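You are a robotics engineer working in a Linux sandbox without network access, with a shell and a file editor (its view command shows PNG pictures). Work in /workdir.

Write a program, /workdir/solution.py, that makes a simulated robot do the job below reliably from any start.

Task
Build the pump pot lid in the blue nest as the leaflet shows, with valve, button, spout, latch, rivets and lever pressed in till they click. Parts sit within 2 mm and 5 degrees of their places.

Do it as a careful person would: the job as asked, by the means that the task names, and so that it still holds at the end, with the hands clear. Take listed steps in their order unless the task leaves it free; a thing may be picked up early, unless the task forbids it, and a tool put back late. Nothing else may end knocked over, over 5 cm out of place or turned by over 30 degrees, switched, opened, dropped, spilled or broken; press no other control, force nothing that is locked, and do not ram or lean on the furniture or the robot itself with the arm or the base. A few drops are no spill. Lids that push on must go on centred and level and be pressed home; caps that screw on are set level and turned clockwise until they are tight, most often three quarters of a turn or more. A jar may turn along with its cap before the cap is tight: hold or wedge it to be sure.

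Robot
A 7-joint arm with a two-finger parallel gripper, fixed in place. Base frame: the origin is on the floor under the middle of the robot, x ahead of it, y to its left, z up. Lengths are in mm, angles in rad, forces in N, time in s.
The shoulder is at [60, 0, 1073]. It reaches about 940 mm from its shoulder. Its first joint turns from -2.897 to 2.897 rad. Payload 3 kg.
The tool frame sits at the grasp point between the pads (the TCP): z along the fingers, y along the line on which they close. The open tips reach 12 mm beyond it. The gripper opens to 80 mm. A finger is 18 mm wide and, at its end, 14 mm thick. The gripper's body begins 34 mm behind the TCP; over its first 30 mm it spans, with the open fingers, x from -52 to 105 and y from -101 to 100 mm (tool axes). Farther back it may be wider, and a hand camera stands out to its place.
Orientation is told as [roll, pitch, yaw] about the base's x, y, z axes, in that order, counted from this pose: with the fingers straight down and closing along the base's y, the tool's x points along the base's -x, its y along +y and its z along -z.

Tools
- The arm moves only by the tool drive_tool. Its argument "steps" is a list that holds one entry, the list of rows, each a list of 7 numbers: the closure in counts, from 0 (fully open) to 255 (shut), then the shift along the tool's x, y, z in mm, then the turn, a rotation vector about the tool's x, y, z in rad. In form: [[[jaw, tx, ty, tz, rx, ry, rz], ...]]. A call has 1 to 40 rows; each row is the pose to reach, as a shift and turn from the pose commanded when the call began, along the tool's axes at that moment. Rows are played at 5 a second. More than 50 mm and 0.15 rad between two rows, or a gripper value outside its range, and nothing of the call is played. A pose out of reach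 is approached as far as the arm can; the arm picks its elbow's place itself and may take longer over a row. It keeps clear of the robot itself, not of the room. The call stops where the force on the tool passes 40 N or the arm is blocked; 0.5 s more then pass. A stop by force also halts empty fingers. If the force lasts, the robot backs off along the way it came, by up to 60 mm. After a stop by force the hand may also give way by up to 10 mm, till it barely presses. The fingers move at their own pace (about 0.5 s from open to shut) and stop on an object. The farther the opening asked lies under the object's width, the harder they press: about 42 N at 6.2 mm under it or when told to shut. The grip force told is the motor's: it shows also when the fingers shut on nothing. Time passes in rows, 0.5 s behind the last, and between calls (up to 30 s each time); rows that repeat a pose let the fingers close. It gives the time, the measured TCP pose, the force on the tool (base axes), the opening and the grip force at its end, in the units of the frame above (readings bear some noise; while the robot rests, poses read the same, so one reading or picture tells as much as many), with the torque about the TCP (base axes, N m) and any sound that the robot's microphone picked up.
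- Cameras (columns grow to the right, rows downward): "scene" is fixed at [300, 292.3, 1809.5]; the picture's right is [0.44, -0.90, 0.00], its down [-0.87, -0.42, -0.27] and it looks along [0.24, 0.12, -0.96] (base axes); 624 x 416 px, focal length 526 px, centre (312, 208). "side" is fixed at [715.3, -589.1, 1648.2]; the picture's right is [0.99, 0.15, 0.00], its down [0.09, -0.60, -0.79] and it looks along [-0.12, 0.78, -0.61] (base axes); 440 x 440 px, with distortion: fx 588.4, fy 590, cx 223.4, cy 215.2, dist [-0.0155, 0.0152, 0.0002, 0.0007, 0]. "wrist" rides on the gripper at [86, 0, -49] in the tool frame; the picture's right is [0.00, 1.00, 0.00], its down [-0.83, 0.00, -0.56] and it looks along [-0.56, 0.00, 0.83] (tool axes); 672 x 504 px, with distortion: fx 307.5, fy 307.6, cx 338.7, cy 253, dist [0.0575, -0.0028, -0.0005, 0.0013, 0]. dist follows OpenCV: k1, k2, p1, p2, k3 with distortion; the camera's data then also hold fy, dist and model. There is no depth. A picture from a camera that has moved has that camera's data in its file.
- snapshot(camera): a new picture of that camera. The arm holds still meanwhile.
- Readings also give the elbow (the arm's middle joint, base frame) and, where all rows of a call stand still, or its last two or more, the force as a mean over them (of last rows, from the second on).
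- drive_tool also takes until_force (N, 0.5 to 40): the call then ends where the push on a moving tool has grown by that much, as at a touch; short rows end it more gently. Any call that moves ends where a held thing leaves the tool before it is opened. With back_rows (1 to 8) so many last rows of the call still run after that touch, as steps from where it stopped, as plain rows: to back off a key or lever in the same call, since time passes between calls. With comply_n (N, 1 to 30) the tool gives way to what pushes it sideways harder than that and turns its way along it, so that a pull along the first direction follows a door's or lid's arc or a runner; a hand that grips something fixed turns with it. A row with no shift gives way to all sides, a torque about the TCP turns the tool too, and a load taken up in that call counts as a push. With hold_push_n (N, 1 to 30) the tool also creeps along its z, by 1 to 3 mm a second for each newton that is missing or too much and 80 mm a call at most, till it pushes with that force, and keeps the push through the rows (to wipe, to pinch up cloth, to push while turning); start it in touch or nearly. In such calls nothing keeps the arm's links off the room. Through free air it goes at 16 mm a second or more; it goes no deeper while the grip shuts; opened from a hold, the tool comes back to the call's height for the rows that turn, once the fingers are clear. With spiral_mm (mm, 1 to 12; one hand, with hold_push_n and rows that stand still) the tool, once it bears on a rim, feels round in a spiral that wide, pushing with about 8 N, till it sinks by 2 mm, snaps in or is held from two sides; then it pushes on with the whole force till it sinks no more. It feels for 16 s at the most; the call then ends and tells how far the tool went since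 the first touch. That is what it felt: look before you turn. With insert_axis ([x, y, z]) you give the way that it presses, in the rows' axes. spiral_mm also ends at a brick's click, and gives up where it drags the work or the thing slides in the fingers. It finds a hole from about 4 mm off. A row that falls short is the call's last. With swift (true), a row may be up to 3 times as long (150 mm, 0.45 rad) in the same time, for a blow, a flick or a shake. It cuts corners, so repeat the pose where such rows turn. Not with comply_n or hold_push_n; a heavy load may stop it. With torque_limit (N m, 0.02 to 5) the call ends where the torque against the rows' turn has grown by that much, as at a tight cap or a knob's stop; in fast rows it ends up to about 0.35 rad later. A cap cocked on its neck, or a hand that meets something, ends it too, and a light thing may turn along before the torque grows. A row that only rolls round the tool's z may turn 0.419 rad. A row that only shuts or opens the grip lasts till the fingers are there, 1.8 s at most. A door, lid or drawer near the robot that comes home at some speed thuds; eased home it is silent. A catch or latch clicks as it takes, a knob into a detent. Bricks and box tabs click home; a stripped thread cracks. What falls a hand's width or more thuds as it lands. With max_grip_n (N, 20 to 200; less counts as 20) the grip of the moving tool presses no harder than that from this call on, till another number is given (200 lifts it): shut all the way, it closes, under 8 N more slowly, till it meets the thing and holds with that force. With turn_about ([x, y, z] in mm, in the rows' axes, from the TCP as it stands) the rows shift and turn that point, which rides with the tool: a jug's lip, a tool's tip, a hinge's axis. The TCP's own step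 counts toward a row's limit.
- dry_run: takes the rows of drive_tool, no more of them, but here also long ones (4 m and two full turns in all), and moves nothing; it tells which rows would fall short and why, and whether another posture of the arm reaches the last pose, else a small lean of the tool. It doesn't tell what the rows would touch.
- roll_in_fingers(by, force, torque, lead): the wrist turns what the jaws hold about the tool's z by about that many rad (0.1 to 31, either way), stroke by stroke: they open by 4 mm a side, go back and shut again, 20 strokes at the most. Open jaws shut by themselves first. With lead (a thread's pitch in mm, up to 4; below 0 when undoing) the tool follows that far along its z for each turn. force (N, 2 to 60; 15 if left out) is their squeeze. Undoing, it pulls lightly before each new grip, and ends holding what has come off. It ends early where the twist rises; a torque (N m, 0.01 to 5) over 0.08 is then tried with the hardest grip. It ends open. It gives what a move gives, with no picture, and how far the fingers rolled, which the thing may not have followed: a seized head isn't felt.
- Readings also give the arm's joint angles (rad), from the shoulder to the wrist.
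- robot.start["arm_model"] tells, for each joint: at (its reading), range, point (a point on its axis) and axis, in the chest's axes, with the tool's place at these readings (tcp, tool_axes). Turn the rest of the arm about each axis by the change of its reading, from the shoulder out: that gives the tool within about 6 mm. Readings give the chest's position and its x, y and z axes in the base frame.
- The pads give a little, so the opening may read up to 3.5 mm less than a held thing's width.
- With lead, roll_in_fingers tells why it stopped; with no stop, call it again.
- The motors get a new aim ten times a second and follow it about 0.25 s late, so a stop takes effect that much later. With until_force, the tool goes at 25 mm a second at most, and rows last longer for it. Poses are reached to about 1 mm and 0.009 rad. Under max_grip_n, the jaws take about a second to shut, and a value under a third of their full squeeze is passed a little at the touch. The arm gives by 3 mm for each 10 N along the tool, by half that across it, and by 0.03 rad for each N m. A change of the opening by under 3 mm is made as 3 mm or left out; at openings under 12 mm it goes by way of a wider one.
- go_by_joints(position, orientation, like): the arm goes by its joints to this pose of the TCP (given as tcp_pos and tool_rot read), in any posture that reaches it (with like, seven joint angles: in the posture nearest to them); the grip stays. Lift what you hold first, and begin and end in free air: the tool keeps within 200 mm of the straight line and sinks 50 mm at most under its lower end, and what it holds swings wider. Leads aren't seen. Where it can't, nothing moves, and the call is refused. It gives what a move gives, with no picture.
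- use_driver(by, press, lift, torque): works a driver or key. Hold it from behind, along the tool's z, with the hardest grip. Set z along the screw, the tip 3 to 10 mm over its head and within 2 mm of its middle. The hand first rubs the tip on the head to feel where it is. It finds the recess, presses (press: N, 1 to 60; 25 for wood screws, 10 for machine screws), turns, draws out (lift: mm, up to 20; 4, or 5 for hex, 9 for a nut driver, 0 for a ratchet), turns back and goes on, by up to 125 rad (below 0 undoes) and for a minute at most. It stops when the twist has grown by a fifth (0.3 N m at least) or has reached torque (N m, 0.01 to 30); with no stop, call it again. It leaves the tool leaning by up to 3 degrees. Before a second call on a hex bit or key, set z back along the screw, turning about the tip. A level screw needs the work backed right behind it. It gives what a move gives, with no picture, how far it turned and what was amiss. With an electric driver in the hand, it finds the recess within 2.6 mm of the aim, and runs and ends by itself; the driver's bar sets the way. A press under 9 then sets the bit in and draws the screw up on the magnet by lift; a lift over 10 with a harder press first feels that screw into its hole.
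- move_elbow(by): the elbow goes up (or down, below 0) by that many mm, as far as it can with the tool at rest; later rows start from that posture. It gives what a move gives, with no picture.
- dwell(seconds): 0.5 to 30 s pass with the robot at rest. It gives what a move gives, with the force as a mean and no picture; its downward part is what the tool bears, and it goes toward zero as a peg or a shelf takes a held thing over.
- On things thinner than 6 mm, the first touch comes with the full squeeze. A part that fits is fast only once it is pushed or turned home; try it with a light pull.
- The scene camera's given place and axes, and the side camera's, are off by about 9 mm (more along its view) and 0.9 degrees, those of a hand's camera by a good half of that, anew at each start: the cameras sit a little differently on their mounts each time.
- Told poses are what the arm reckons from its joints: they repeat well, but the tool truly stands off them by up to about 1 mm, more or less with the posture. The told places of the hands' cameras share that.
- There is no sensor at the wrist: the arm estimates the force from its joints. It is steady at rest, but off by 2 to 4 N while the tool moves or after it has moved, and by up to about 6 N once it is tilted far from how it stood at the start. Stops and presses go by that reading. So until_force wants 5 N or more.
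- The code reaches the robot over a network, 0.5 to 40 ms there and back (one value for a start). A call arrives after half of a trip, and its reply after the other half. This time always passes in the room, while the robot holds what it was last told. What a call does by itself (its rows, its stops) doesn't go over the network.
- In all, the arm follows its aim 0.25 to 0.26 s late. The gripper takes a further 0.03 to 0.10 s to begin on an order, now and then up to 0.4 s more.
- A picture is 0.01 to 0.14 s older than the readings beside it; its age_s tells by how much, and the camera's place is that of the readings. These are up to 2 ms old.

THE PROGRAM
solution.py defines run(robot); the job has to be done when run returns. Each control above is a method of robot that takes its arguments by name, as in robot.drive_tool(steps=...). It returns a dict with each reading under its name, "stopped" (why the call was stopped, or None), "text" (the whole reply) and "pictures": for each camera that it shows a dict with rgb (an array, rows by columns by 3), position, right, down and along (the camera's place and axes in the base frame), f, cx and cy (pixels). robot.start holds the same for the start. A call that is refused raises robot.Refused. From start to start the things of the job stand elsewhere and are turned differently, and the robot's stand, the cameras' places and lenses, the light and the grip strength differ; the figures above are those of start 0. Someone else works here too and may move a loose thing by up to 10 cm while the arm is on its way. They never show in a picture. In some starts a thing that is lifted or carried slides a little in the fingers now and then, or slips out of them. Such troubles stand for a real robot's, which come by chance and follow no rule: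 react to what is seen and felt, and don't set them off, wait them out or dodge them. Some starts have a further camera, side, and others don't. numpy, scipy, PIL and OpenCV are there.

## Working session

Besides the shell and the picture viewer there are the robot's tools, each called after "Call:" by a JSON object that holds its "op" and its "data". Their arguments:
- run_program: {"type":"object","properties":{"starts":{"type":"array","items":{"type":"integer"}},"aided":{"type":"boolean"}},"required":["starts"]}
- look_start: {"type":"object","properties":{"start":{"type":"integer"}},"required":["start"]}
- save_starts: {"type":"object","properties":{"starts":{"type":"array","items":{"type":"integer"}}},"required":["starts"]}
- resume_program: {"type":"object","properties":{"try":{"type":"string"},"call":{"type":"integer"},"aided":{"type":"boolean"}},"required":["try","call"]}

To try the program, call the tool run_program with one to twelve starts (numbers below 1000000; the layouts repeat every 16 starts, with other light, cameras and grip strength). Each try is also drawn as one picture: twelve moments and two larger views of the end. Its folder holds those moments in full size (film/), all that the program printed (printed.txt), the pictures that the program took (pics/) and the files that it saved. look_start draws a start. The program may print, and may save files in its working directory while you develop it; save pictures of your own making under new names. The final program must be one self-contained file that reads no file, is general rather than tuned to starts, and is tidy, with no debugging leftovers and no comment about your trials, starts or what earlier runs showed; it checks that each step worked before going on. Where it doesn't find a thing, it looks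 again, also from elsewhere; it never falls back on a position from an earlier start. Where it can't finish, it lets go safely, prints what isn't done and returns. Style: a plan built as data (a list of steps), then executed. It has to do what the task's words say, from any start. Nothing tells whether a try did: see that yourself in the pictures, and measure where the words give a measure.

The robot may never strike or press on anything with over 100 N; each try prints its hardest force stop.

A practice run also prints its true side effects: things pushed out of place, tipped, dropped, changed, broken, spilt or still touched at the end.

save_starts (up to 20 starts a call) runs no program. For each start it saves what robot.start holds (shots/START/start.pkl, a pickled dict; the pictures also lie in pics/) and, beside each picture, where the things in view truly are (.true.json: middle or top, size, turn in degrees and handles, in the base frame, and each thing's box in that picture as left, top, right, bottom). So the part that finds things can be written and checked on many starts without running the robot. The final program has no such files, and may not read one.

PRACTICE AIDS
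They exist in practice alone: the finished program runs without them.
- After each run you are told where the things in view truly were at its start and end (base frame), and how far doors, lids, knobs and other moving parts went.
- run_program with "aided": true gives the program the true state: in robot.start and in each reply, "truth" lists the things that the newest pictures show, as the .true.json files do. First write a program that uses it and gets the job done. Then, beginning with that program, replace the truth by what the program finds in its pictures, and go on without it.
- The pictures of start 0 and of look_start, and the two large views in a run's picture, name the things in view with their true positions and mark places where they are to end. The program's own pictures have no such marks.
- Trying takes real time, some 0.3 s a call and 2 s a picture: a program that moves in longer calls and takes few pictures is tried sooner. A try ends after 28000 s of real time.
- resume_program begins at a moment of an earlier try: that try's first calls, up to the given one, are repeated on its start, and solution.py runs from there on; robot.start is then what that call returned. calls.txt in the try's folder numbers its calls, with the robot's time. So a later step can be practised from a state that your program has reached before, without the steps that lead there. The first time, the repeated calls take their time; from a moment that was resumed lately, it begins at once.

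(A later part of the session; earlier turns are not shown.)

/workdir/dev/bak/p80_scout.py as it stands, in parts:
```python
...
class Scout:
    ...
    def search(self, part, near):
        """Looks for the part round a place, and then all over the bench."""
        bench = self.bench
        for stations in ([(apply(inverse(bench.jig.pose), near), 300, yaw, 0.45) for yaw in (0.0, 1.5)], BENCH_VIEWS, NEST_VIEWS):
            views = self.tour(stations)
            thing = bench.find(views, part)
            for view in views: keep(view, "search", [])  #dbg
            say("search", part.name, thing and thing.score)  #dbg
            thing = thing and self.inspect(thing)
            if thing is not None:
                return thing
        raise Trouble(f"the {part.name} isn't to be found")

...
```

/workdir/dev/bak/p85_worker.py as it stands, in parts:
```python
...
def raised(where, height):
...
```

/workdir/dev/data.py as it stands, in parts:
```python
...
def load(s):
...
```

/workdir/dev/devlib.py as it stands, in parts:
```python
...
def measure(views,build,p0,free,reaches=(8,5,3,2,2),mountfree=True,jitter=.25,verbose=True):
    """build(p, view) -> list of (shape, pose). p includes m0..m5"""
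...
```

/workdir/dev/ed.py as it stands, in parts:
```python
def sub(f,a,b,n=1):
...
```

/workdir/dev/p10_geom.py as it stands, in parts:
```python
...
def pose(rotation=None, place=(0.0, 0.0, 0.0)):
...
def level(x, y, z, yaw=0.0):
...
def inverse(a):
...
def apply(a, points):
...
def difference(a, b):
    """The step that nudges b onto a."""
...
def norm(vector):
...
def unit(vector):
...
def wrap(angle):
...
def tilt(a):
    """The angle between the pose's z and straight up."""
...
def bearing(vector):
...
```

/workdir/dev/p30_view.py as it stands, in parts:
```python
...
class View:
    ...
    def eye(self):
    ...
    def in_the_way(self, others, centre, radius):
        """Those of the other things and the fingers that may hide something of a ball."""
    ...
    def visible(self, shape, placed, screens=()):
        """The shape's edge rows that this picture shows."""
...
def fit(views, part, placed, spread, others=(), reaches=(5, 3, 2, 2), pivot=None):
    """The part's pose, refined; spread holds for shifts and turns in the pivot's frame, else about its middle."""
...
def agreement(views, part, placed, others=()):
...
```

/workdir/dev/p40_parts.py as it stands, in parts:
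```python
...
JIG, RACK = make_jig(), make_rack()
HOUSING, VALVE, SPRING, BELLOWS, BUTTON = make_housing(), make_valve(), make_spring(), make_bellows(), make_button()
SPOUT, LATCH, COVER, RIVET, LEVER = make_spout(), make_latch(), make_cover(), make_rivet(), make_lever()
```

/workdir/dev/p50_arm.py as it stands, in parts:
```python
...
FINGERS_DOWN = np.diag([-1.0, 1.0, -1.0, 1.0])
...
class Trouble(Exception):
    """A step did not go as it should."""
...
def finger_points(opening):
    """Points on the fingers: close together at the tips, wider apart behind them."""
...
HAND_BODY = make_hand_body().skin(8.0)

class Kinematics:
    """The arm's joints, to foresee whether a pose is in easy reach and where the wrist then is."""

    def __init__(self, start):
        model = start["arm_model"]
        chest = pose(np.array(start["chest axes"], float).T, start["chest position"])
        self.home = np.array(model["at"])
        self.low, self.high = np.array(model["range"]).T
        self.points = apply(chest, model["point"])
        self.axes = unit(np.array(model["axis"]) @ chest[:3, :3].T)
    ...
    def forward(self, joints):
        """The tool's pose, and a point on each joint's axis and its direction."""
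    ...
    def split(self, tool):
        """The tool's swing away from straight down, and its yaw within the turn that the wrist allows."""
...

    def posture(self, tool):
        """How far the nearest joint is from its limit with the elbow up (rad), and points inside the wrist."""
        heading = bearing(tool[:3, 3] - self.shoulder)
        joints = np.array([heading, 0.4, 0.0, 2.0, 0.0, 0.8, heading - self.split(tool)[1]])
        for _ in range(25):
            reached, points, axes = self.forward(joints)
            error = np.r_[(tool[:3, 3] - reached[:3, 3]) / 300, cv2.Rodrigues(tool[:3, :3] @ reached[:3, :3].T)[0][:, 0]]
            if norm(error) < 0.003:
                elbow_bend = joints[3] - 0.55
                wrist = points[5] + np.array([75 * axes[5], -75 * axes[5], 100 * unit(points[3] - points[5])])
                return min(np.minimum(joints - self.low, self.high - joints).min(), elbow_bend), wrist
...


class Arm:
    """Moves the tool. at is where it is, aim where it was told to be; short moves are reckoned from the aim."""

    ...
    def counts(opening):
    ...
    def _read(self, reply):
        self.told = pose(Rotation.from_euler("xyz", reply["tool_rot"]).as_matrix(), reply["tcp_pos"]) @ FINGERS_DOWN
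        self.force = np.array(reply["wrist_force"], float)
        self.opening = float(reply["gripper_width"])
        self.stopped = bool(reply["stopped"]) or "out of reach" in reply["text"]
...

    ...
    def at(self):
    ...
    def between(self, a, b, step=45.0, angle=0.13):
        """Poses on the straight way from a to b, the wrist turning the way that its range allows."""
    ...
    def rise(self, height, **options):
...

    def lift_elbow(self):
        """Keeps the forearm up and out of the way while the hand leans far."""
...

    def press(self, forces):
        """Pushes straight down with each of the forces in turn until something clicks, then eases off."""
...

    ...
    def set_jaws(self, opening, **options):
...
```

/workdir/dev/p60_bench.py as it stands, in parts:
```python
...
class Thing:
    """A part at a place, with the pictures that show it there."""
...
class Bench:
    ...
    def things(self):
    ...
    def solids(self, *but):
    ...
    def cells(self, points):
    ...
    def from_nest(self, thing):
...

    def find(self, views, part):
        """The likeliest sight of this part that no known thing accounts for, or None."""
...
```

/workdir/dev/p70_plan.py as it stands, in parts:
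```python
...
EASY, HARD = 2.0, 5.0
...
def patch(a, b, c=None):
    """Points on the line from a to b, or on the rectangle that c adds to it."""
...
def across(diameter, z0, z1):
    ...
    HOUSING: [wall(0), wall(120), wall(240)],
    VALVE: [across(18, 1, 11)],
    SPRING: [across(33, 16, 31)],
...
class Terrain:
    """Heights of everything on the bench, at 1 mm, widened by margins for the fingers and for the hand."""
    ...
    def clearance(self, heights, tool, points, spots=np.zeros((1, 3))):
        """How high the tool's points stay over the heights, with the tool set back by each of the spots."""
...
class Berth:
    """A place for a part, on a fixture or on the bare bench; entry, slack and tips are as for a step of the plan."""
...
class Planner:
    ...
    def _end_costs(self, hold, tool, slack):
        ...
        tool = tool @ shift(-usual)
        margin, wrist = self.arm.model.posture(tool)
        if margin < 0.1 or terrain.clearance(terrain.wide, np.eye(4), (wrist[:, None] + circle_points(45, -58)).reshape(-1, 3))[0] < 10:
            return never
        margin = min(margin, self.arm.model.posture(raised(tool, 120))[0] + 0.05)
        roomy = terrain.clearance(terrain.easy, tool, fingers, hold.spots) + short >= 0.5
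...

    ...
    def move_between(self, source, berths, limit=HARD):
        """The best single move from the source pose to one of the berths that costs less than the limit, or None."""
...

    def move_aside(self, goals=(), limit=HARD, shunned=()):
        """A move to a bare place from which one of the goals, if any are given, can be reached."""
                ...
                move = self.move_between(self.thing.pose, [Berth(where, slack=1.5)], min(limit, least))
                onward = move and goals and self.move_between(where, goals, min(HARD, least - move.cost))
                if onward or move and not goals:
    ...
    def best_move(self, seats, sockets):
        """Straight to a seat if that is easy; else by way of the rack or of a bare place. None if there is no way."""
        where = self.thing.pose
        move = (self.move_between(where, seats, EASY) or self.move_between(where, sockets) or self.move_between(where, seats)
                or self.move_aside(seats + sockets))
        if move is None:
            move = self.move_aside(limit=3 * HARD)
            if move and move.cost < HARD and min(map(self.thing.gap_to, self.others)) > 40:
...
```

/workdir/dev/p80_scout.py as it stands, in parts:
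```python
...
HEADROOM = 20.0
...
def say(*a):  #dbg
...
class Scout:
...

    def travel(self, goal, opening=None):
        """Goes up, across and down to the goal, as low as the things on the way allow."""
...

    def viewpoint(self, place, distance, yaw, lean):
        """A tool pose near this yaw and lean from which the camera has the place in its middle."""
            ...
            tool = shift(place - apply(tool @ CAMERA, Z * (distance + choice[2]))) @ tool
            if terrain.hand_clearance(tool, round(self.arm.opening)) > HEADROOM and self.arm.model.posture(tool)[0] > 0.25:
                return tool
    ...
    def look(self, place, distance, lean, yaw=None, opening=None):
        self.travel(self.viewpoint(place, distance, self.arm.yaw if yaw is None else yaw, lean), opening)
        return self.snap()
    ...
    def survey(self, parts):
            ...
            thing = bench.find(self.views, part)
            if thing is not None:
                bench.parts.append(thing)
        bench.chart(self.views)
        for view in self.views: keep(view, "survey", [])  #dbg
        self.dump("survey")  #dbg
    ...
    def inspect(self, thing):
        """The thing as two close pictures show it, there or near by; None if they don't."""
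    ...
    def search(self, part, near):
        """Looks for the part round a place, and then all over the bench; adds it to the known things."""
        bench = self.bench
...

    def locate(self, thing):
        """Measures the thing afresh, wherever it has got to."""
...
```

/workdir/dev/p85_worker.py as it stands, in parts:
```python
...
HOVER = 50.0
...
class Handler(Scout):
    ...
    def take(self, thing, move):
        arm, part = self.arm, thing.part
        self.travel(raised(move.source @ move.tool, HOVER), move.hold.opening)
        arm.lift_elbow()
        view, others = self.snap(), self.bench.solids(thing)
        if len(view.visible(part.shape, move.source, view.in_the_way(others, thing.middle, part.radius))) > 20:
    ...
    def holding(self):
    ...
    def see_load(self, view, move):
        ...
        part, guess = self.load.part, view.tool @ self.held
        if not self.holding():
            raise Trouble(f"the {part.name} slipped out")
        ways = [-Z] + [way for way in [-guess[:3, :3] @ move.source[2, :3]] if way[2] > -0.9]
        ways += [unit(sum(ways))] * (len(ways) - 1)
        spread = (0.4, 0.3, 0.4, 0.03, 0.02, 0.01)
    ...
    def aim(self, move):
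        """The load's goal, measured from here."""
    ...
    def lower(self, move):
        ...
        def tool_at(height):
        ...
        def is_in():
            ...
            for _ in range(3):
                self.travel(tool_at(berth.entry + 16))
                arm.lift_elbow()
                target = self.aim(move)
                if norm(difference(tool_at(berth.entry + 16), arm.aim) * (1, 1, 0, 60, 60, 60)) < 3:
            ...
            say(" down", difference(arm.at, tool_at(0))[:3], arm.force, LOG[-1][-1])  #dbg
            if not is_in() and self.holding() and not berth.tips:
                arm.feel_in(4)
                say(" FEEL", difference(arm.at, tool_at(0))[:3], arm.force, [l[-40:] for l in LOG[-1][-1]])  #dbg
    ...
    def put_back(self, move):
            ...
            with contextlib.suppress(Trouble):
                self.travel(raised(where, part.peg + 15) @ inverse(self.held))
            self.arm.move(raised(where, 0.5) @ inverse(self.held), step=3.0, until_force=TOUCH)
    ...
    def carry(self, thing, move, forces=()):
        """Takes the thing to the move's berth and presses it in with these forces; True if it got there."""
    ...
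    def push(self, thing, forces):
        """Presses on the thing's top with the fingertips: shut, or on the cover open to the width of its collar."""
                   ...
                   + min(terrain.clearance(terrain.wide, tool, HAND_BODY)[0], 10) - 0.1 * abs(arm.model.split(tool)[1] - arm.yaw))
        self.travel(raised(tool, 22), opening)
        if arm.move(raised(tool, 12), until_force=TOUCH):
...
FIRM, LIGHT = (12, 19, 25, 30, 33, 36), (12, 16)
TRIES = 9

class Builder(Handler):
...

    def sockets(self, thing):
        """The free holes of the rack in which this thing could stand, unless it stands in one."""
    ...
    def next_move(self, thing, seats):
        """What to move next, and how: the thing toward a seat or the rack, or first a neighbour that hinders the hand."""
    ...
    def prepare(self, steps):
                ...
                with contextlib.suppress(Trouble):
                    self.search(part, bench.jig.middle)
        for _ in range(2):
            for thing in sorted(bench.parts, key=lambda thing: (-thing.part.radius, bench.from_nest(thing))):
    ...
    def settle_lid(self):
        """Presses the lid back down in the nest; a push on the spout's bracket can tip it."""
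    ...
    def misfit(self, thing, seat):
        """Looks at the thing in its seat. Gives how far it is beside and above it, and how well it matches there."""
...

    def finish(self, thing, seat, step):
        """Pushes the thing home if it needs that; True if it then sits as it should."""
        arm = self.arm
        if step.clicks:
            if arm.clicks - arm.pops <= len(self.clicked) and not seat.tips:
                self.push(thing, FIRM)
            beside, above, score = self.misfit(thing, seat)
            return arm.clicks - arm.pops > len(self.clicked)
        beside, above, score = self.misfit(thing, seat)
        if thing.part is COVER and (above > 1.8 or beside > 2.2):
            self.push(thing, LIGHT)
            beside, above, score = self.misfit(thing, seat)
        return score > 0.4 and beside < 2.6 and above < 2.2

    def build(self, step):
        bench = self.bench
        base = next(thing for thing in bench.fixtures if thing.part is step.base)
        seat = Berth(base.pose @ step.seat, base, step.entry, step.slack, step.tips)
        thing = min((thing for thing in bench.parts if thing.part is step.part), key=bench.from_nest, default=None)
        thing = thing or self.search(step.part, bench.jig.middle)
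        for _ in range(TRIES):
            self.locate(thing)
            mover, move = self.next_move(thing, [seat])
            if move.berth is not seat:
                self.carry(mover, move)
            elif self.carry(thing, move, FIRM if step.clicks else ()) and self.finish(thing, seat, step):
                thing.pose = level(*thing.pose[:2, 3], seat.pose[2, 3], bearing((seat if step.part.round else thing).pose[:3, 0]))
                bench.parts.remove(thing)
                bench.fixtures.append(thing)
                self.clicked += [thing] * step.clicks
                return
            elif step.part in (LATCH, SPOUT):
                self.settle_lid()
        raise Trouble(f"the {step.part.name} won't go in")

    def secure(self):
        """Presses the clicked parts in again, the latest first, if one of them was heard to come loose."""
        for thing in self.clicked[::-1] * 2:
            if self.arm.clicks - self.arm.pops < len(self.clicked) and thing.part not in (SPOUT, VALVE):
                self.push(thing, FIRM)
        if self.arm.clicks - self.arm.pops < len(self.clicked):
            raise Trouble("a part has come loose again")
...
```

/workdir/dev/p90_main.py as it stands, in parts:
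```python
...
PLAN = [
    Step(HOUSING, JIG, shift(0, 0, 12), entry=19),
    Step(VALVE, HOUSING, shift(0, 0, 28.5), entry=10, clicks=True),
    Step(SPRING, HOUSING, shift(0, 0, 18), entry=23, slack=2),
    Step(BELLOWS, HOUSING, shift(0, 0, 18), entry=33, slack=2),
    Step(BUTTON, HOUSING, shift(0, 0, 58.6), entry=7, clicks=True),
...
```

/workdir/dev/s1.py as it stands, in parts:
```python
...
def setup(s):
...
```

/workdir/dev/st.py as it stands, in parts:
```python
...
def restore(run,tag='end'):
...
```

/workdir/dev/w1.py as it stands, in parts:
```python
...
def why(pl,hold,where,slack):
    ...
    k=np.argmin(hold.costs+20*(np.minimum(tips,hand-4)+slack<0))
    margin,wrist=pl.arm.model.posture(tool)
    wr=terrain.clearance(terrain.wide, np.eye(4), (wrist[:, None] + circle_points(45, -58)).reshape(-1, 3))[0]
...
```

```bash
cd /workdir/dev; cp p[0-9][0-9]_*.py bak/; cat > e.py <<'E'
from ed import *
f='p50_arm.py'
sub(f,'''class Kinematics:
''','''Posture = collections.namedtuple("Posture", "margin joints wrist")


class Kinematics:
''')
between(f,'    def posture(self, tool):','class Arm:','''    def solve(self, tool, joints):
        """The posture next to these joint angles that reaches the pose without a swing of the elbow.

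        Its margin (rad) tells how far it is from a joint's end or a dead point; wrist holds points inside the wrist.
        """
        joints, free = np.array(joints, float), [0, 1, 3, 4, 5, 6]
        for _ in range(25):
            reached, points, axes = self.forward(joints)
            error = np.r_[(tool[:3, 3] - reached[:3, 3]) / 300, cv2.Rodrigues(tool[:3, :3] @ reached[:3, :3].T)[0][:, 0]]
            slopes = np.c_[np.cross(axes, reached[:3, 3] - points) / 300, axes].T
            if norm(error) < 0.003:
                middle = (self.low + self.high) / 2
                joints = middle + wrap(joints - middle)
                elbow_bend, agility = joints[3] - 0.55, 3 * (np.linalg.svd(slopes, compute_uv=False)[-1] - 0.07)
                wrist = points[5] + np.array([75 * axes[5], -75 * axes[5], 100 * unit(points[3] - points[5])])
                return Posture(min(*(joints - self.low), *(self.high - joints), elbow_bend, agility), joints, wrist)
            step = np.linalg.solve(slopes[:, free].T @ slopes[:, free] + 0.002 * np.eye(6), slopes[:, free].T @ error)
            joints[free] += step * min(1.0, 0.5 / norm(step))
        return Posture(-np.inf, joints, tool[None, :3, 3])

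    def posture(self, tool):
        """The easiest posture for the pose with the elbow up; the wrist can be bent either way."""
        heading = bearing(tool[:3, 3] - self.shoulder)
        usual = self.solve(tool, [heading, 0.4, 0.0, 2.0, 0.0, 0.8, heading - self.split(tool)[1]])
        if not -1 < usual.margin < 0.3 or usual.joints[5] > 0.6:
            return usual
        flipped = self.solve(tool, usual.joints + (0, 0, 0, 0, math.pi, -2 * usual.joints[5], math.pi))
        return max(usual, flipped, key=lambda posture: posture.margin)


''')
sub(f,'''        self.force = np.array(reply["wrist_force"], float)
''','''        self.force, self.joints = np.array(reply["wrist_force"], float), np.array(reply["joint angles"], float)
''')
between(f,'    def lift_elbow(self):','    def press(','''    def sweep_between(self, a, b, like):
        """Joint angles, close together, from a to b in a posture like this one; none where the straight way will do."""
        first, last = self.model.solve(a, self.joints), self.model.solve(b, like)
        span = np.abs(last.joints - first.joints).max()
        if first.margin < -1 or last.margin < 0.03 or span < 0.3:
            return []
        return list(np.linspace(first.joints, last.joints, int(span / 0.02)))

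    def sweep(self, way, goal):
        """Goes by the joints along this way to the goal, in pieces short enough to keep to it."""
        pieces = max(1, math.ceil(np.abs(way[-1] - way[0])[:6].max() / 1.2))
        for joints in np.linspace(way[0], way[-1], pieces + 1)[1:]:
            tool = (goal if np.allclose(joints, way[-1]) else self.model.forward(joints)[0]) @ FINGERS_DOWN
            angles = Rotation.from_matrix(tool[:3, :3]).as_euler("xyz")
            self._read(self.robot.go_by_joints(position=tool[:3, 3].tolist(), orientation=angles.tolist(), like=joints.tolist()))
            self.aim = self.at
            if self.stopped:
                return False
        return True

''')
f='p70_plan.py'
sub(f,'''        margin, wrist = self.arm.model.posture(tool)
''','''        margin, joints, wrist = self.arm.model.posture(tool)
''')
sub(f,"self.arm.model.posture(raised(tool, 120))[0] + 0.05","self.arm.model.solve(raised(tool, 120), joints).margin + 0.05")
sub(f,"    VALVE: [across(18, 1, 11)],","    VALVE: [across(18, 1, 11), (Y, 9, patch((0, 0, -9.5), (0, 0, -4)), 1.0)],")
f='p80_scout.py'
between(f,'    def travel(self','    def viewpoint(','''    def cross(self, goal, like, opening):
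        """Goes up and across to over the goal, as low as the things on the way allow; by the joints if given a posture."""
        arm, terrain = self.arm, Terrain(self.bench, self.bench.things)
        outline = np.vstack([HAND_BODY, finger_points(round(arm.opening)), finger_points(round(opening or arm.opening)),
                             *([apply(self.held, self.load.part.skin)] if self.load else [])])
        height = min(arm.at[2, 3], goal[2, 3])
        for _ in range(12):
            start, over = (raised(where, max(0.0, height - where[2, 3])) for where in (arm.at, goal))
            sweep = [] if like is None else arm.sweep_between(start, over, like)
            way = [arm.model.forward(joints)[0] for joints in sweep] or [start, *arm.between(start, over, 12.0, 0.08)]
            lacks = [HEADROOM - terrain.clearance(terrain.wide, where, outline)[0] for where in way]
            if max(lacks) < 2:
                break
            height = max(max(height, where[2, 3]) + lack for where, lack in zip(way, lacks) if lack > 0)
        if start[2, 3] > arm.at[2, 3] + 3:
            arm.rise(start[2, 3] - arm.at[2, 3])
        if opening is not None and arm.counts(opening) != arm.jaw:
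            arm.set_jaws(opening)
        return arm.sweep(sweep, over) if sweep else arm.move(over)

    def travel(self, tool, above=0.0, opening=None):
        """Goes to a height above the pose, in a posture from which the tool can come straight down to it."""
        arm, goal = self.arm, raised(tool, above)
        try:
            arrived = self.cross(goal, arm.model.posture(tool).joints, opening)
        except self.robot.Refused as e:
            say("REFUSED", e)  #dbg
            arrived = self.cross(goal, None, opening)
        if not arrived or arm.aim[2, 3] > goal[2, 3] + 2 and not arm.move(goal, until_force=12):
            slipped = self.load is not None and arm.opening < 1
            raise Trouble(f"the {self.load.part.name} slipped out" if slipped else "the hand was held up on its way")

''')
sub(f,"self.arm.model.posture(tool)[0] > 0.25","self.arm.model.posture(tool).margin > 0.25")
sub(f,"self.arm.yaw if yaw is None else yaw, lean), opening)","self.arm.yaw if yaw is None else yaw, lean), opening=opening)")
between(f,'    def locate(self, thing):',None,'''    def measure(self, thing):
        """Finds the thing afresh, wherever it has got to."""
        self.bench.parts.remove(thing)
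        try:
            seen = self.inspect(thing) or self.search(thing.part, thing.middle)
            thing.pose, thing.views = seen.pose, seen.views
        finally:
            self.bench.parts.append(thing)

    def locate(self, thing):
        """Measures the thing, and then those near it that its pictures don't show where they were."""
        self.measure(thing)
        for other in [other for other in self.bench.parts if other is not thing and self.bench.is_gone(thing.views, other)]:
            say("GONE", other.part.name)  #dbg
            with contextlib.suppress(Trouble):
                self.measure(other)
''')
sub(f,'''            if thing is not None:
                bench.parts.append(thing)
                return thing
        raise Trouble(f"the {part.name} isn't''','''            if thing is not None:
                return thing
        raise Trouble(f"the {part.name} isn't''')
sub(f,"and then all over the bench; adds it to the known things.","and then all over the bench.")
f='p60_bench.py'
sub(f,'''    def find(self, views, part):''','''    def is_gone(self, views, thing):
        """Whether the views have a good sight of the thing's place and don't show it there."""
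        part, others = thing.part, self.solids(thing)
        views = [view for view in views if norm(view.eye - thing.middle) < 320
                 and len(view.visible(part.shape, thing.pose, view.in_the_way(others, thing.middle, part.radius))) > 30]
        return bool(views) and agreement(views, part, fit(views, part, thing.pose, (1, 1, 0.4, 0.01, 0.01, 0.03), others), others) < 0.25

    def find(self, views, part):''')
f='p85_worker.py'
sub(f,'''self.travel(raised(move.source @ move.tool, HOVER), move.hold.opening)
        arm.lift_elbow()
''','''self.travel(move.source @ move.tool, HOVER, move.hold.opening)
''')
sub(f,'''                self.travel(tool_at(berth.entry + 16))
                arm.lift_elbow()
''','''                self.travel(tool_at(move.short), berth.entry + 16 - move.short)
''')
sub(f,"self.travel(raised(where, part.peg + 15) @ inverse(self.held))","self.travel(where @ inverse(self.held), part.peg + 15)")
sub(f,"self.travel(raised(tool, 22), opening)","self.travel(tool, 22, opening)")
sub(f,'''            if not is_in() and self.holding() and not berth.tips:
''','''            if not self.holding():
                raise Trouble(f"the {self.load.part.name} slipped out")
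            if not is_in() and not berth.tips:
''')
sub(f,"self.search(part, bench.jig.middle)\n        for _ in range(2)","bench.parts.append(self.search(part, bench.jig.middle))\n        for _ in range(2)")
between(f,'    def finish(self','    def secure(','''    def finish(self, thing, seat, step):
        """Pushes the thing home if it needs that; True if it then sits as it should."""
        if step.clicks:
            if self.spare_clicks() < 1 and not seat.tips:
                self.push(thing, FIRM)
            if self.spare_clicks() < 1:
                return False
            with contextlib.suppress(Trouble):
                if self.misfit(thing, seat)[2] < 0.3:
                    self.measure(thing)
            return norm(difference(thing.pose, seat.pose)[:3]) < 9
        beside, above, score = self.misfit(thing, seat)
        if thing.part is COVER and (above > 1.8 or beside > 2.2):
            self.push(thing, LIGHT)
            beside, above, score = self.misfit(thing, seat)
        return score > 0.4 and beside < 2.6 and above < 2.2

    def advance(self, thing, seat, step):
        """Makes the next move toward the thing's seat; True once it sits there."""
        self.locate(thing)
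        mover, move = self.next_move(thing, [seat])
        if move.berth is not seat:
            self.carry(mover, move)
            return False
        if self.carry(thing, move, FIRM if step.clicks else ()) and self.finish(thing, seat, step):
            return True
        if step.part in (LATCH, SPOUT):
            self.settle_lid()
        return False

    def build(self, step):
        bench = self.bench
        base = next(thing for thing in bench.fixtures if thing.part is step.base)
        seat = Berth(base.pose @ step.seat, base, step.entry, step.slack, step.tips)
        if all(thing.part is not step.part for thing in bench.parts):
            bench.parts.append(self.search(step.part, bench.jig.middle))
        thing = min((thing for thing in bench.parts if thing.part is step.part), key=bench.from_nest)
        setbacks = 0
        for _ in range(TRIES):
            try:
                if self.advance(thing, seat, step):
                    break
            except Trouble as trouble:
                say("SETBACK", trouble)  #dbg
                setbacks += 1
                if setbacks > 2:
                    raise
        else:
            raise Trouble(f"the {step.part.name} won't go in")
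        thing.pose = level(*thing.pose[:2, 3], seat.pose[2, 3], bearing((seat if step.part.round else thing).pose[:3, 0]))
        bench.parts.remove(thing)
        bench.fixtures.append(thing)
        self.clicked += [thing] * step.clicks

''')
sub(f,"if self.arm.clicks - self.arm.pops < len(self.clicked) and thing.part","if self.spare_clicks() < 0 and thing.part")
sub(f,"if self.arm.clicks - self.arm.pops < len(self.clicked):","if self.spare_clicks() < 0:")
sub(f,'''    def sockets(self, thing):''','''    def spare_clicks(self):
        """How many more parts were heard to click in, and not to pop out, than have been built in."""
        return self.arm.clicks - self.arm.pops - len(self.clicked)

    def sockets(self, thing):''')
sub(f,"TRIES = 9","TRIES = 12")
f='p70_plan.py'
between(f,'        where = self.thing.pose\n        move = (self','        if move is None:\n            move = self.move_aside(limit=3','''        where = self.thing.pose
        move = self.move_between(where, seats, EASY) or self.move_between(where, sockets) or self.move_between(where, seats)
        move = (move or self.move_aside(seats + sockets, HARD - 0.6) or self.move_between(where, seats + sockets, HARD + 0.8)
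                or self.move_aside(seats + sockets, HARD + 0.3))
''')
sub(f,"def move_aside(self, goals=(), limit=HARD, shunned=()):","def move_aside(self, goals=(), onward_limit=HARD, limit=HARD, shunned=()):")
sub(f,"min(HARD, least - move.cost)","min(onward_limit, least - move.cost)")
sub('w1.py','margin,wrist=','margin,_,wrist=')
E
python e.py && ./build.sh && cat data.py | head -30 && cat > w3.py <<'E'
from st import *
w,b=restore('015_start14')
t=next(t for t in b.parts if t.part is VALVE); h=next(t for t in b.fixtures if t.part is HOUSING)
seat=Berth(h.pose@PLAN[1].seat,h,10)
for k in range(4):
    t0=time.time(); mover,m=w.next_move(t,[seat]); print(mover.part.name,round(m.cost,2),m.hold.width,[round(math.degrees(math.acos(min(1,-(x@m.tool)[2,2])))) for x in(m.source,m.target)],m.short,m.berth.base and m.berth.base.part.name,round(math.degrees(tilt(m.target))),time.time()-t0)
    t.pose=m.target
    if m.berth is seat: break
E
OMP_NUM_THREADS=1 python w3.py
```

```text
2079 ../solution.py
from devlib import *
from m7 import bench
import time,sys
def folder(s): return f'/workdir/runs/{"006" if s<8 else "007"}_start{s}'
def load(s):
    vs=[]
    for f in sorted(glob.glob(folder(s)+'/snap*.pkl')):
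        v=loadview(f); v.at=v.o['at']; v.tag=v.name[7:]
        if v.tag!='scene': v.fingers=[(finger_shape(80),v.at)]
        vs.append(v)
    return vs
NAMES=dict(housing=HOUSING,spring=SPRING,bellows=BELLOWS,cover=COVER,valve=VALVE,button=BUTTON,spout=SPOUT,latch=LATCH,rivet=RIVET,lever=LEVER)
def truths(s):
    out=[]
    for t in pickle.load(open(folder(s)+'/truth.pkl','rb')):
        n=t['name'].split()[-1]
        if n in NAMES: out.append((NAMES[n],np.array(t['centre'],float),t))
    return out
np.set_printoptions(suppress=True,linewidth=200)
def loadcal(s):
    vs=[v for v in load(s) if v.tag!='scene']; mount,jig,rack=pickle.load(open(f'/workdir/dev/cal{s}.pkl','rb'))
    for v in vs: v.pose=v.told@mount
    jig=level(*jig[:3,3],bearing(jig[:3,0])); rack=level(*rack[:3,3],bearing(rack[:3,0]))
    return vs,jig,rack
def nearest_views(vs,c,n):
    ok=[v for v in vs if v.open_to(c[None],v.fingers)[0] and v.within(v.project(c),30)]
    return sorted(ok,key=lambda v:norm(v.eye-c)+.3*norm(v.project(c)-v.centre))[:n]
valve 4.15 9 [60, 30] 1.5 None 90 9.117384433746338
valve 3.42 18 [45, 45] 7.0 rack 0 1.0891618728637695
valve 0.22 18 [0, 0] 0.0 housing 0 2.1450936794281006
```

```bash
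cd /workdir/dev; export OMP_NUM_THREADS=1; cat devlib.py | head -20; time python s1.py 11 10
```

```text
import glob,pickle,os
for _f in sorted(glob.glob('/workdir/dev/p[0-9][0-9]_*.py')):
    exec(compile(open(_f).read(),_f,'exec'))
def loadview(f,mount=None):
    o=pickle.load(open(f,'rb')); v=View(list(o['pictures'].values())[0],mount); v.o=o; v.name=os.path.basename(f)[:-4]; return v
def overlay(v,items,centre=None,half=80,scale=4,gamma=.7,flip=True):
    if centre is None: centre=v.project(items[0][1][:3,3])
    cx,cy=int(centre[0]),int(centre[1])
    im=(255*(v.rgb/255)**gamma).astype(np.uint8)[:,:,::-1]
    M=np.array([[scale,0,(half-cx)*scale],[0,scale,(half-cy)*scale]],float)
    im=cv2.warpAffine(im,M,(int(2*half*scale),int(2*half*scale)),flags=cv2.INTER_CUBIC)
    for it in items:
        rows=v.visible(it[0],it[1],list(it[2] if len(it)>2 else ())+v.fingers)
        for p in v.project(apply(it[1],rows[:,:3])):
            q=(M[:,:2]@p+M[:,2])*16
            cv2.circle(im,(int(q[0]),int(q[1])),16,(255,0,255),-1,cv2.LINE_AA,4)
    im=np.ascontiguousarray(im[::-1,::-1]) if flip else im
    cv2.putText(im,getattr(v,'name',''),(3,13),0,.45,(0,255,255),1)
    return im
def grid(ims,cols,out='/tmp/a.png'):
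11 spoA0.2 spoR2.8(45,-45) latR3.4(45,-45) rivR3.6(-25,65) rivA1.5 rivR3.5(45,-45) rivA0.2 rivR3.6(45,-45) || 40s
10 covA0.1 butA0.5 spoA0.2 spoR2.7(-25,65) latA1.0 latR4.3(40,-50) rivA0.8 rivR3.5(-25,65) rivA7.7 rivA0.3 rivR3.7(-25,65) rivA0.1 rivR4.3(-30,60) || 58s
real	0m59.199s
user	1m39.433s
sys	0m2.853s
```

```bash
cd /workdir/dev; cat > s2.py <<'E'
# recovery of a dropped part: is there a plan from a random resting pose?
from s1 import *
import random
def one(a):
    s,k,ri,seed=a; random.seed(seed); w,b=setup(s); step=PLAN[k]; part=step.part
    # everything else: pegs in rack or left where they are, earlier steps built
    b.parts=[t for t in b.parts if t.part.radius>17 and not t.part.sockets and b.from_nest(t)>120 and t.part not in [x.part for x in PLAN[:k+1]]]
    seats={JIG:b.jig.pose}
    for st in PLAN[:k]:
        p=seats[st.base]@st.seat; seats[st.part]=p; b.fixtures.append(Thing(st.part,p))
    later=collections.Counter(x.part for x in PLAN[k+1:] if x.part.sockets)
    for p,n in later.items():
        for so in p.sockets[::-1][:n] if p is RIVET else p.sockets[:1]: b.parts.append(Thing(p,b.rack.pose@so))
    while True:
        f=random.random(); c=b.jig.middle*f+b.rack.middle*(1-f)+np.array([random.gauss(0,60),random.gauss(0,60),0]); c[2]=b.top
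        t=Thing(part,level(*c,random.random()*6.28)@part.rests[ri])
        if min(map(t.gap_to,b.things))>1 and b.room[b.cells(c)]>20: break
    gap=min(map(t.gap_to,b.things)); b.parts.append(t); w.clicked=[]; t0=time.time()
    try: w.build(step); r='ok'
    except Trouble as e: r=f'FAIL {e}'
    return f'{s} {part.name} rest{ri} seed{seed} gap {gap:.0f} {r} '+' '.join(w.txt)+f' {time.time()-t0:.0f}s'
if __name__=='__main__':
    random.seed(int(sys.argv[1])); jobs=[]
    for rep in range(2):
        for k in (1,2,3,4,5,6,8,11):
            for ri in range(len(PLAN[k].part.rests)): jobs.append((random.randrange(16),k,ri,random.randrange(10000)))
    for r in Pool(2).imap(one,jobs): print(r,flush=True)
E
export OMP_NUM_THREADS=1; nohup python s2.py 1 > /tmp/s2.txt 2>&1 &
sleep 20; cat /tmp/s2.txt
```

```text
4 valve rest0 seed9325 gap 47 ok valA0.8 valR2.7(45,-45) 8s
```

Call:
{"op": "run_program", "data": {"starts": [11,14,0,1,3,5], "aided": true}}

```text
start 11: the program ran to its end; ended at 1268 s after 902 calls; force stops 0; side effects: none; picture: runs/017_start11/film.png
truly, at the start (base frame, mm): black lid housing middle [154.0, 774.0, 779.0], turned -15.0 degrees; large steel spring middle [368.0, 737.0, 766.0], turned -105.0 degrees; white pump bellows middle [278.0, 630.0, 770.0], turned -28.0 degrees; blue lid cover middle [693.0, 403.0, 764.0], turned -73.0 degrees; green air valve middle [494.0, 387.0, 781.0], turned -45.0 degrees; grey pump button middle [311.0, 458.0, 764.0], turned 105.0 degrees; chrome spout middle [544.0, 442.0, 761.0], turned 76.0 degrees; red thumb latch middle [549.0, 553.0, 757.0], turned -3.0 degrees; white push rivet middle [593.0, 361.0, 756.0], turned 98.0 degrees; white push rivet middle [450.0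, 270.0, 756.0], turned -88.0 degrees; white push rivet middle [508.0, 516.0, 756.0], turned -171.0 degrees; yellow lock lever middle [524.0, 355.0, 783.0], turned -45.0 degrees
truly, at the end (base frame, mm): black lid housing middle [426.0, 553.0, 791.0], turned -44.0 degrees; large steel spring middle [436.0, 563.0, 796.0], turned -73.0 degrees; white pump bellows middle [435.0, 563.0, 800.0], turned -32.0 degrees; blue lid cover middle [436.0, 564.0, 827.0], turned -44.0 degrees; green air valve middle [435.0, 563.0, 792.0], turned -26.0 degrees; grey pump button middle [435.0, 563.0, 828.0], turned 86.0 degrees; chrome spout middle [384.0, 510.0, 794.0], turned -44.0 degrees; red thumb latch middle [479.0, 608.0, 809.0], turned -44.0 degrees; white push rivet middle [405.0, 592.0, 822.0], turned -157.0 degrees; white push rivet middle [425.0, 522.0, 822.0], turned 8.0 degrees; white push rivet middle [476.0, 574.0, 822.0], turned 56.0 degrees; yellow lock lever middle [461.0, 529.0, 827.0], turned -44.0 degrees; leaflet middle [673.0, 775.0, 883.0], turned -39.0 degrees
Trying again, as the latch slipped out.
Trying again, as the latch slipped out.
Trying again, as the rivet slipped out.
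Trying again, as the rivet slipped out.
The lid is built.

start 14: the program ran to its end; ended at 1322 s after 955 calls; force stops 0; side effects: none; picture: runs/017_start14/film.png
truly, at the start (base frame, mm): black lid housing middle [206.0, 796.0, 779.0], turned -167.0 degrees; large steel spring middle [400.0, 436.0, 766.0], turned 35.0 degrees; white pump bellows middle [532.0, 733.0, 770.0], turned -115.0 degrees; blue lid cover middle [783.0, 481.0, 764.0], turned -44.0 degrees; green air valve middle [529.0, 423.0, 781.0], turned -45.0 degrees; grey pump button middle [370.0, 719.0, 764.0], turned -2.0 degrees; chrome spout middle [672.0, 345.0, 761.0], turned -106.0 degrees; red thumb latch middle [601.0, 573.0, 757.0], turned -87.0 degrees; white push rivet middle [639.0, 395.0, 756.0], turned 75.0 degrees; white push rivet middle [413.0, 599.0, 764.0], turned -127.0 degrees; white push rivet middle [608.0, 667.0, 756.0], turned -143.0 degrees; yellow lock lever middle [559.0, 391.0, 783.0], turned -45.0 degrees
truly, at the end (base frame, mm): black lid housing middle [461.0, 589.0, 791.0], turned -44.0 degrees; large steel spring middle [470.0, 599.0, 796.0], turned 27.0 degrees; white pump bellows middle [471.0, 599.0, 800.0], turned -37.0 degrees; blue lid cover middle [470.0, 599.0, 827.0], turned -44.0 degrees; green air valve middle [470.0, 598.0, 792.0], turned -63.0 degrees; grey pump button middle [471.0, 599.0, 828.0], turned -109.0 degrees; chrome spout middle [419.0, 546.0, 794.0], turned -44.0 degrees; red thumb latch middle [514.0, 644.0, 809.0], turned -44.0 degrees; white push rivet middle [460.0, 558.0, 822.0], turned -133.0 degrees; white push rivet middle [511.0, 610.0, 822.0], turned -39.0 degrees; white push rivet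 middle [440.0, 628.0, 822.0], turned -123.0 degrees; yellow lock lever middle [495.0, 564.0, 827.0], turned -44.0 degrees; leaflet middle [688.0, 814.0, 883.0], turned -48.0 degrees
Trying again, as the spring slipped out.
Trying again, as the latch doesn't go in.
Trying again, as the spout slipped out.
The lid is built.

start 0: the program ran to its end; ended at 953 s after 705 calls; force stops 0; side effects: none; picture: runs/017_start0/film.png
truly, at the start (base frame, mm): black lid housing middle [328.0, 730.0, 779.0], turned 166.0 degrees; large steel spring middle [359.0, 443.0, 766.0], turned 1.0 degrees; white pump bellows middle [409.0, 328.0, 770.0], turned -140.0 degrees; blue lid cover middle [718.0, 424.0, 764.0], turned -154.0 degrees; green air valve middle [600.0, 281.0, 781.0], turned -45.0 degrees; grey pump button middle [491.0, 241.0, 764.0], turned -140.0 degrees; chrome spout middle [552.0, 319.0, 761.0], turned -25.0 degrees; red thumb latch middle [763.0, 143.0, 757.0], turned -166.0 degrees; white push rivet middle [469.0, 562.0, 756.0], turned 108.0 degrees; white push rivet middle [640.0, 120.0, 756.0], turned 111.0 degrees; white push rivet middle [655.0, 303.0, 756.0], turned 32.0 degrees; yellow lock lever middle [630.0, 249.0, 783.0], turned -45.0 degrees
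truly, at the end (base frame, mm): black lid housing middle [532.0, 447.0, 791.0], turned -44.0 degrees; large steel spring middle [541.0, 457.0, 796.0], turned 17.0 degrees; white pump bellows middle [541.0, 458.0, 800.0], turned -140.0 degrees; blue lid cover middle [541.0, 457.0, 827.0], turned -44.0 degrees; green air valve middle [541.0, 457.0, 792.0], turned -64.0 degrees; grey pump button middle [541.0, 458.0, 828.0], turned -142.0 degrees; chrome spout middle [490.0, 404.0, 794.0], turned -44.0 degrees; red thumb latch middle [585.0, 502.0, 809.0], turned -44.0 degrees; white push rivet middle [581.0, 468.0, 822.0], turned 171.0 degrees; white push rivet middle [531.0, 416.0, 822.0], turned -156.0 degrees; white push rivet middle [511.0, 486.0, 822.0], turned -72.0 degrees; yellow lock lever middle [567.0, 423.0, 827.0], turned -43.0 degrees; leaflet middle [789.0, 661.0, 883.0], turned -49.0 degrees
The lid is built.

start 1: the program ran to its end; ended at 1265 s after 911 calls; force stops 0; side effects: none; picture: runs/017_start1/film.png
truly, at the start (base frame, mm): black lid housing middle [279.0, 816.0, 779.0], turned -59.0 degrees; large steel spring middle [191.0, 631.0, 766.0], turned 67.0 degrees; white pump bellows middle [247.0, 589.0, 770.0], turned -42.0 degrees; blue lid cover middle [674.0, 504.0, 764.0], turned 137.0 degrees; green air valve middle [494.0, 458.0, 781.0], turned -45.0 degrees; grey pump button middle [507.0, 582.0, 764.0], turned -148.0 degrees; chrome spout middle [486.0, 303.0, 761.0], turned -91.0 degrees; red thumb latch middle [512.0, 330.0, 757.0], turned 50.0 degrees; white push rivet middle [611.0, 289.0, 756.0], turned -45.0 degrees; white push rivet middle [503.0, 501.0, 756.0], turned -103.0 degrees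; white push rivet middle [532.0, 654.0, 756.0], turned -89.0 degrees; yellow lock lever middle [524.0, 426.0, 783.0], turned -45.0 degrees
truly, at the end (base frame, mm): black lid housing middle [426.0, 624.0, 791.0], turned -45.0 degrees; large steel spring middle [436.0, 633.0, 796.0], turned 63.0 degrees; white pump bellows middle [436.0, 634.0, 800.0], turned -45.0 degrees; blue lid cover middle [436.0, 633.0, 827.0], turned -45.0 degrees; green air valve middle [436.0, 633.0, 792.0], turned -25.0 degrees; grey pump button middle [436.0, 634.0, 828.0], turned -155.0 degrees; chrome spout middle [384.0, 581.0, 794.0], turned -45.0 degrees; red thumb latch middle [480.0, 678.0, 809.0], turned -45.0 degrees; white push rivet middle [476.0, 644.0, 822.0], turned -133.0 degrees; white push rivet middle [425.0, 593.0, 822.0], turned 160.0 degrees; white push rivet middle [406.0, 663.0, 822.0], turned 136.0 degrees; yellow lock lever middle [461.0, 598.0, 827.0], turned -44.0 degrees; leaflet middle [675.0, 854.0, 883.0], turned -53.0 degrees
Trying again, as the hand was held up on its way.
Trying again, as the hand was held up on its way.
Trying again, as the housing slipped out.
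Trying again, as the cover slipped out.
The lid is built.

start 3: the program ran to its end; ended at 1030 s after 776 calls; force stops 0; side effects: none; picture: runs/017_start3/film.png
truly, at the start (base frame, mm): black lid housing middle [166.0, 661.0, 779.0], turned -127.0 degrees; large steel spring middle [360.0, 322.0, 766.0], turned 113.0 degrees; white pump bellows middle [402.0, 591.0, 770.0], turned 76.0 degrees; blue lid cover middle [737.0, 249.0, 764.0], turned -54.0 degrees; green air valve middle [529.0, 281.0, 781.0], turned -45.0 degrees; grey pump button middle [438.0, 680.0, 764.0], turned 51.0 degrees; chrome spout middle [683.0, 369.0, 761.0], turned 41.0 degrees; red thumb latch middle [485.0, 321.0, 757.0], turned 99.0 degrees; white push rivet middle [426.0, 257.0, 756.0], turned -27.0 degrees; white push rivet middle [562.0, 313.0, 756.0], turned -57.0 degrees; white push rivet middle [417.0, 349.0, 756.0], turned 110.0 degrees; yellow lock lever middle [559.0, 249.0, 783.0], turned -45.0 degrees
truly, at the end (base frame, mm): black lid housing middle [461.0, 447.0, 791.0], turned -44.0 degrees; large steel spring middle [470.0, 457.0, 796.0], turned 167.0 degrees; white pump bellows middle [470.0, 457.0, 800.0], turned 93.0 degrees; blue lid cover middle [470.0, 457.0, 827.0], turned -44.0 degrees; green air valve middle [470.0, 457.0, 792.0], turned -66.0 degrees; grey pump button middle [470.0, 457.0, 828.0], turned 42.0 degrees; chrome spout middle [419.0, 404.0, 794.0], turned -44.0 degrees; red thumb latch middle [514.0, 502.0, 809.0], turned -44.0 degrees; white push rivet middle [510.0, 468.0, 822.0], turned -154.0 degrees; white push rivet middle [460.0, 416.0, 822.0], turned -11.0 degrees; white push rivet middle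 [440.0, 486.0, 822.0], turned 144.0 degrees; yellow lock lever middle [495.0, 423.0, 827.0], turned -44.0 degrees; leaflet middle [723.0, 679.0, 883.0], turned -46.0 degrees
Trying again, as the bellows isn't where it was.
The lid is built.

start 5: the program ran to its end; ended at 916 s after 590 calls; force stops 0; side effects: none; picture: runs/017_start5/film.png
truly, at the start (base frame, mm): black lid housing middle [313.0, 623.0, 779.0], turned 45.0 degrees; large steel spring middle [160.0, 668.0, 766.0], turned 106.0 degrees; white pump bellows middle [254.0, 766.0, 770.0], turned 103.0 degrees; blue lid cover middle [718.0, 382.0, 764.0], turned 114.0 degrees; green air valve middle [564.0, 317.0, 781.0], turned -45.0 degrees; grey pump button middle [468.0, 613.0, 764.0], turned 117.0 degrees; chrome spout middle [366.0, 420.0, 761.0], turned 133.0 degrees; red thumb latch middle [557.0, 174.0, 757.0], turned -64.0 degrees; white push rivet middle [632.0, 603.0, 756.0], turned -47.0 degrees; white push rivet middle [643.0, 114.0, 756.0], turned 63.0 degrees; white push rivet middle [746.0, 222.0, 756.0], turned 122.0 degrees; yellow lock lever middle [594.0, 285.0, 783.0], turned -45.0 degrees
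truly, at the end (base frame, mm): black lid housing middle [496.0, 483.0, 791.0], turned -45.0 degrees; large steel spring middle [506.0, 492.0, 796.0], turned 83.0 degrees; white pump bellows middle [506.0, 492.0, 800.0], turned 93.0 degrees; blue lid cover middle [506.0, 492.0, 827.0], turned -46.0 degrees; green air valve middle [506.0, 492.0, 792.0], turned -68.0 degrees; grey pump button middle [506.0, 492.0, 828.0], turned -13.0 degrees; chrome spout middle [454.0, 440.0, 794.0], turned -45.0 degrees; red thumb latch middle [550.0, 536.0, 809.0], turned -45.0 degrees; white push rivet middle [402.0, 368.0, 762.0], turned 158.0 degrees; white push rivet middle [592.0, 232.0, 778.0], turned -125.0 degrees; white push rivet middle [536.0, 289.0, 778.0], turned 132.0 degrees; yellow lock lever middle [594.0, 285.0, 783.0], turned -45.0 degrees
Trying again, as the rivet slipped out.
Trying again, as the hand was held up on its way.
Stopped, as there is no way to take the rivet. Not done: rivet, rivet, rivet, lever.
```

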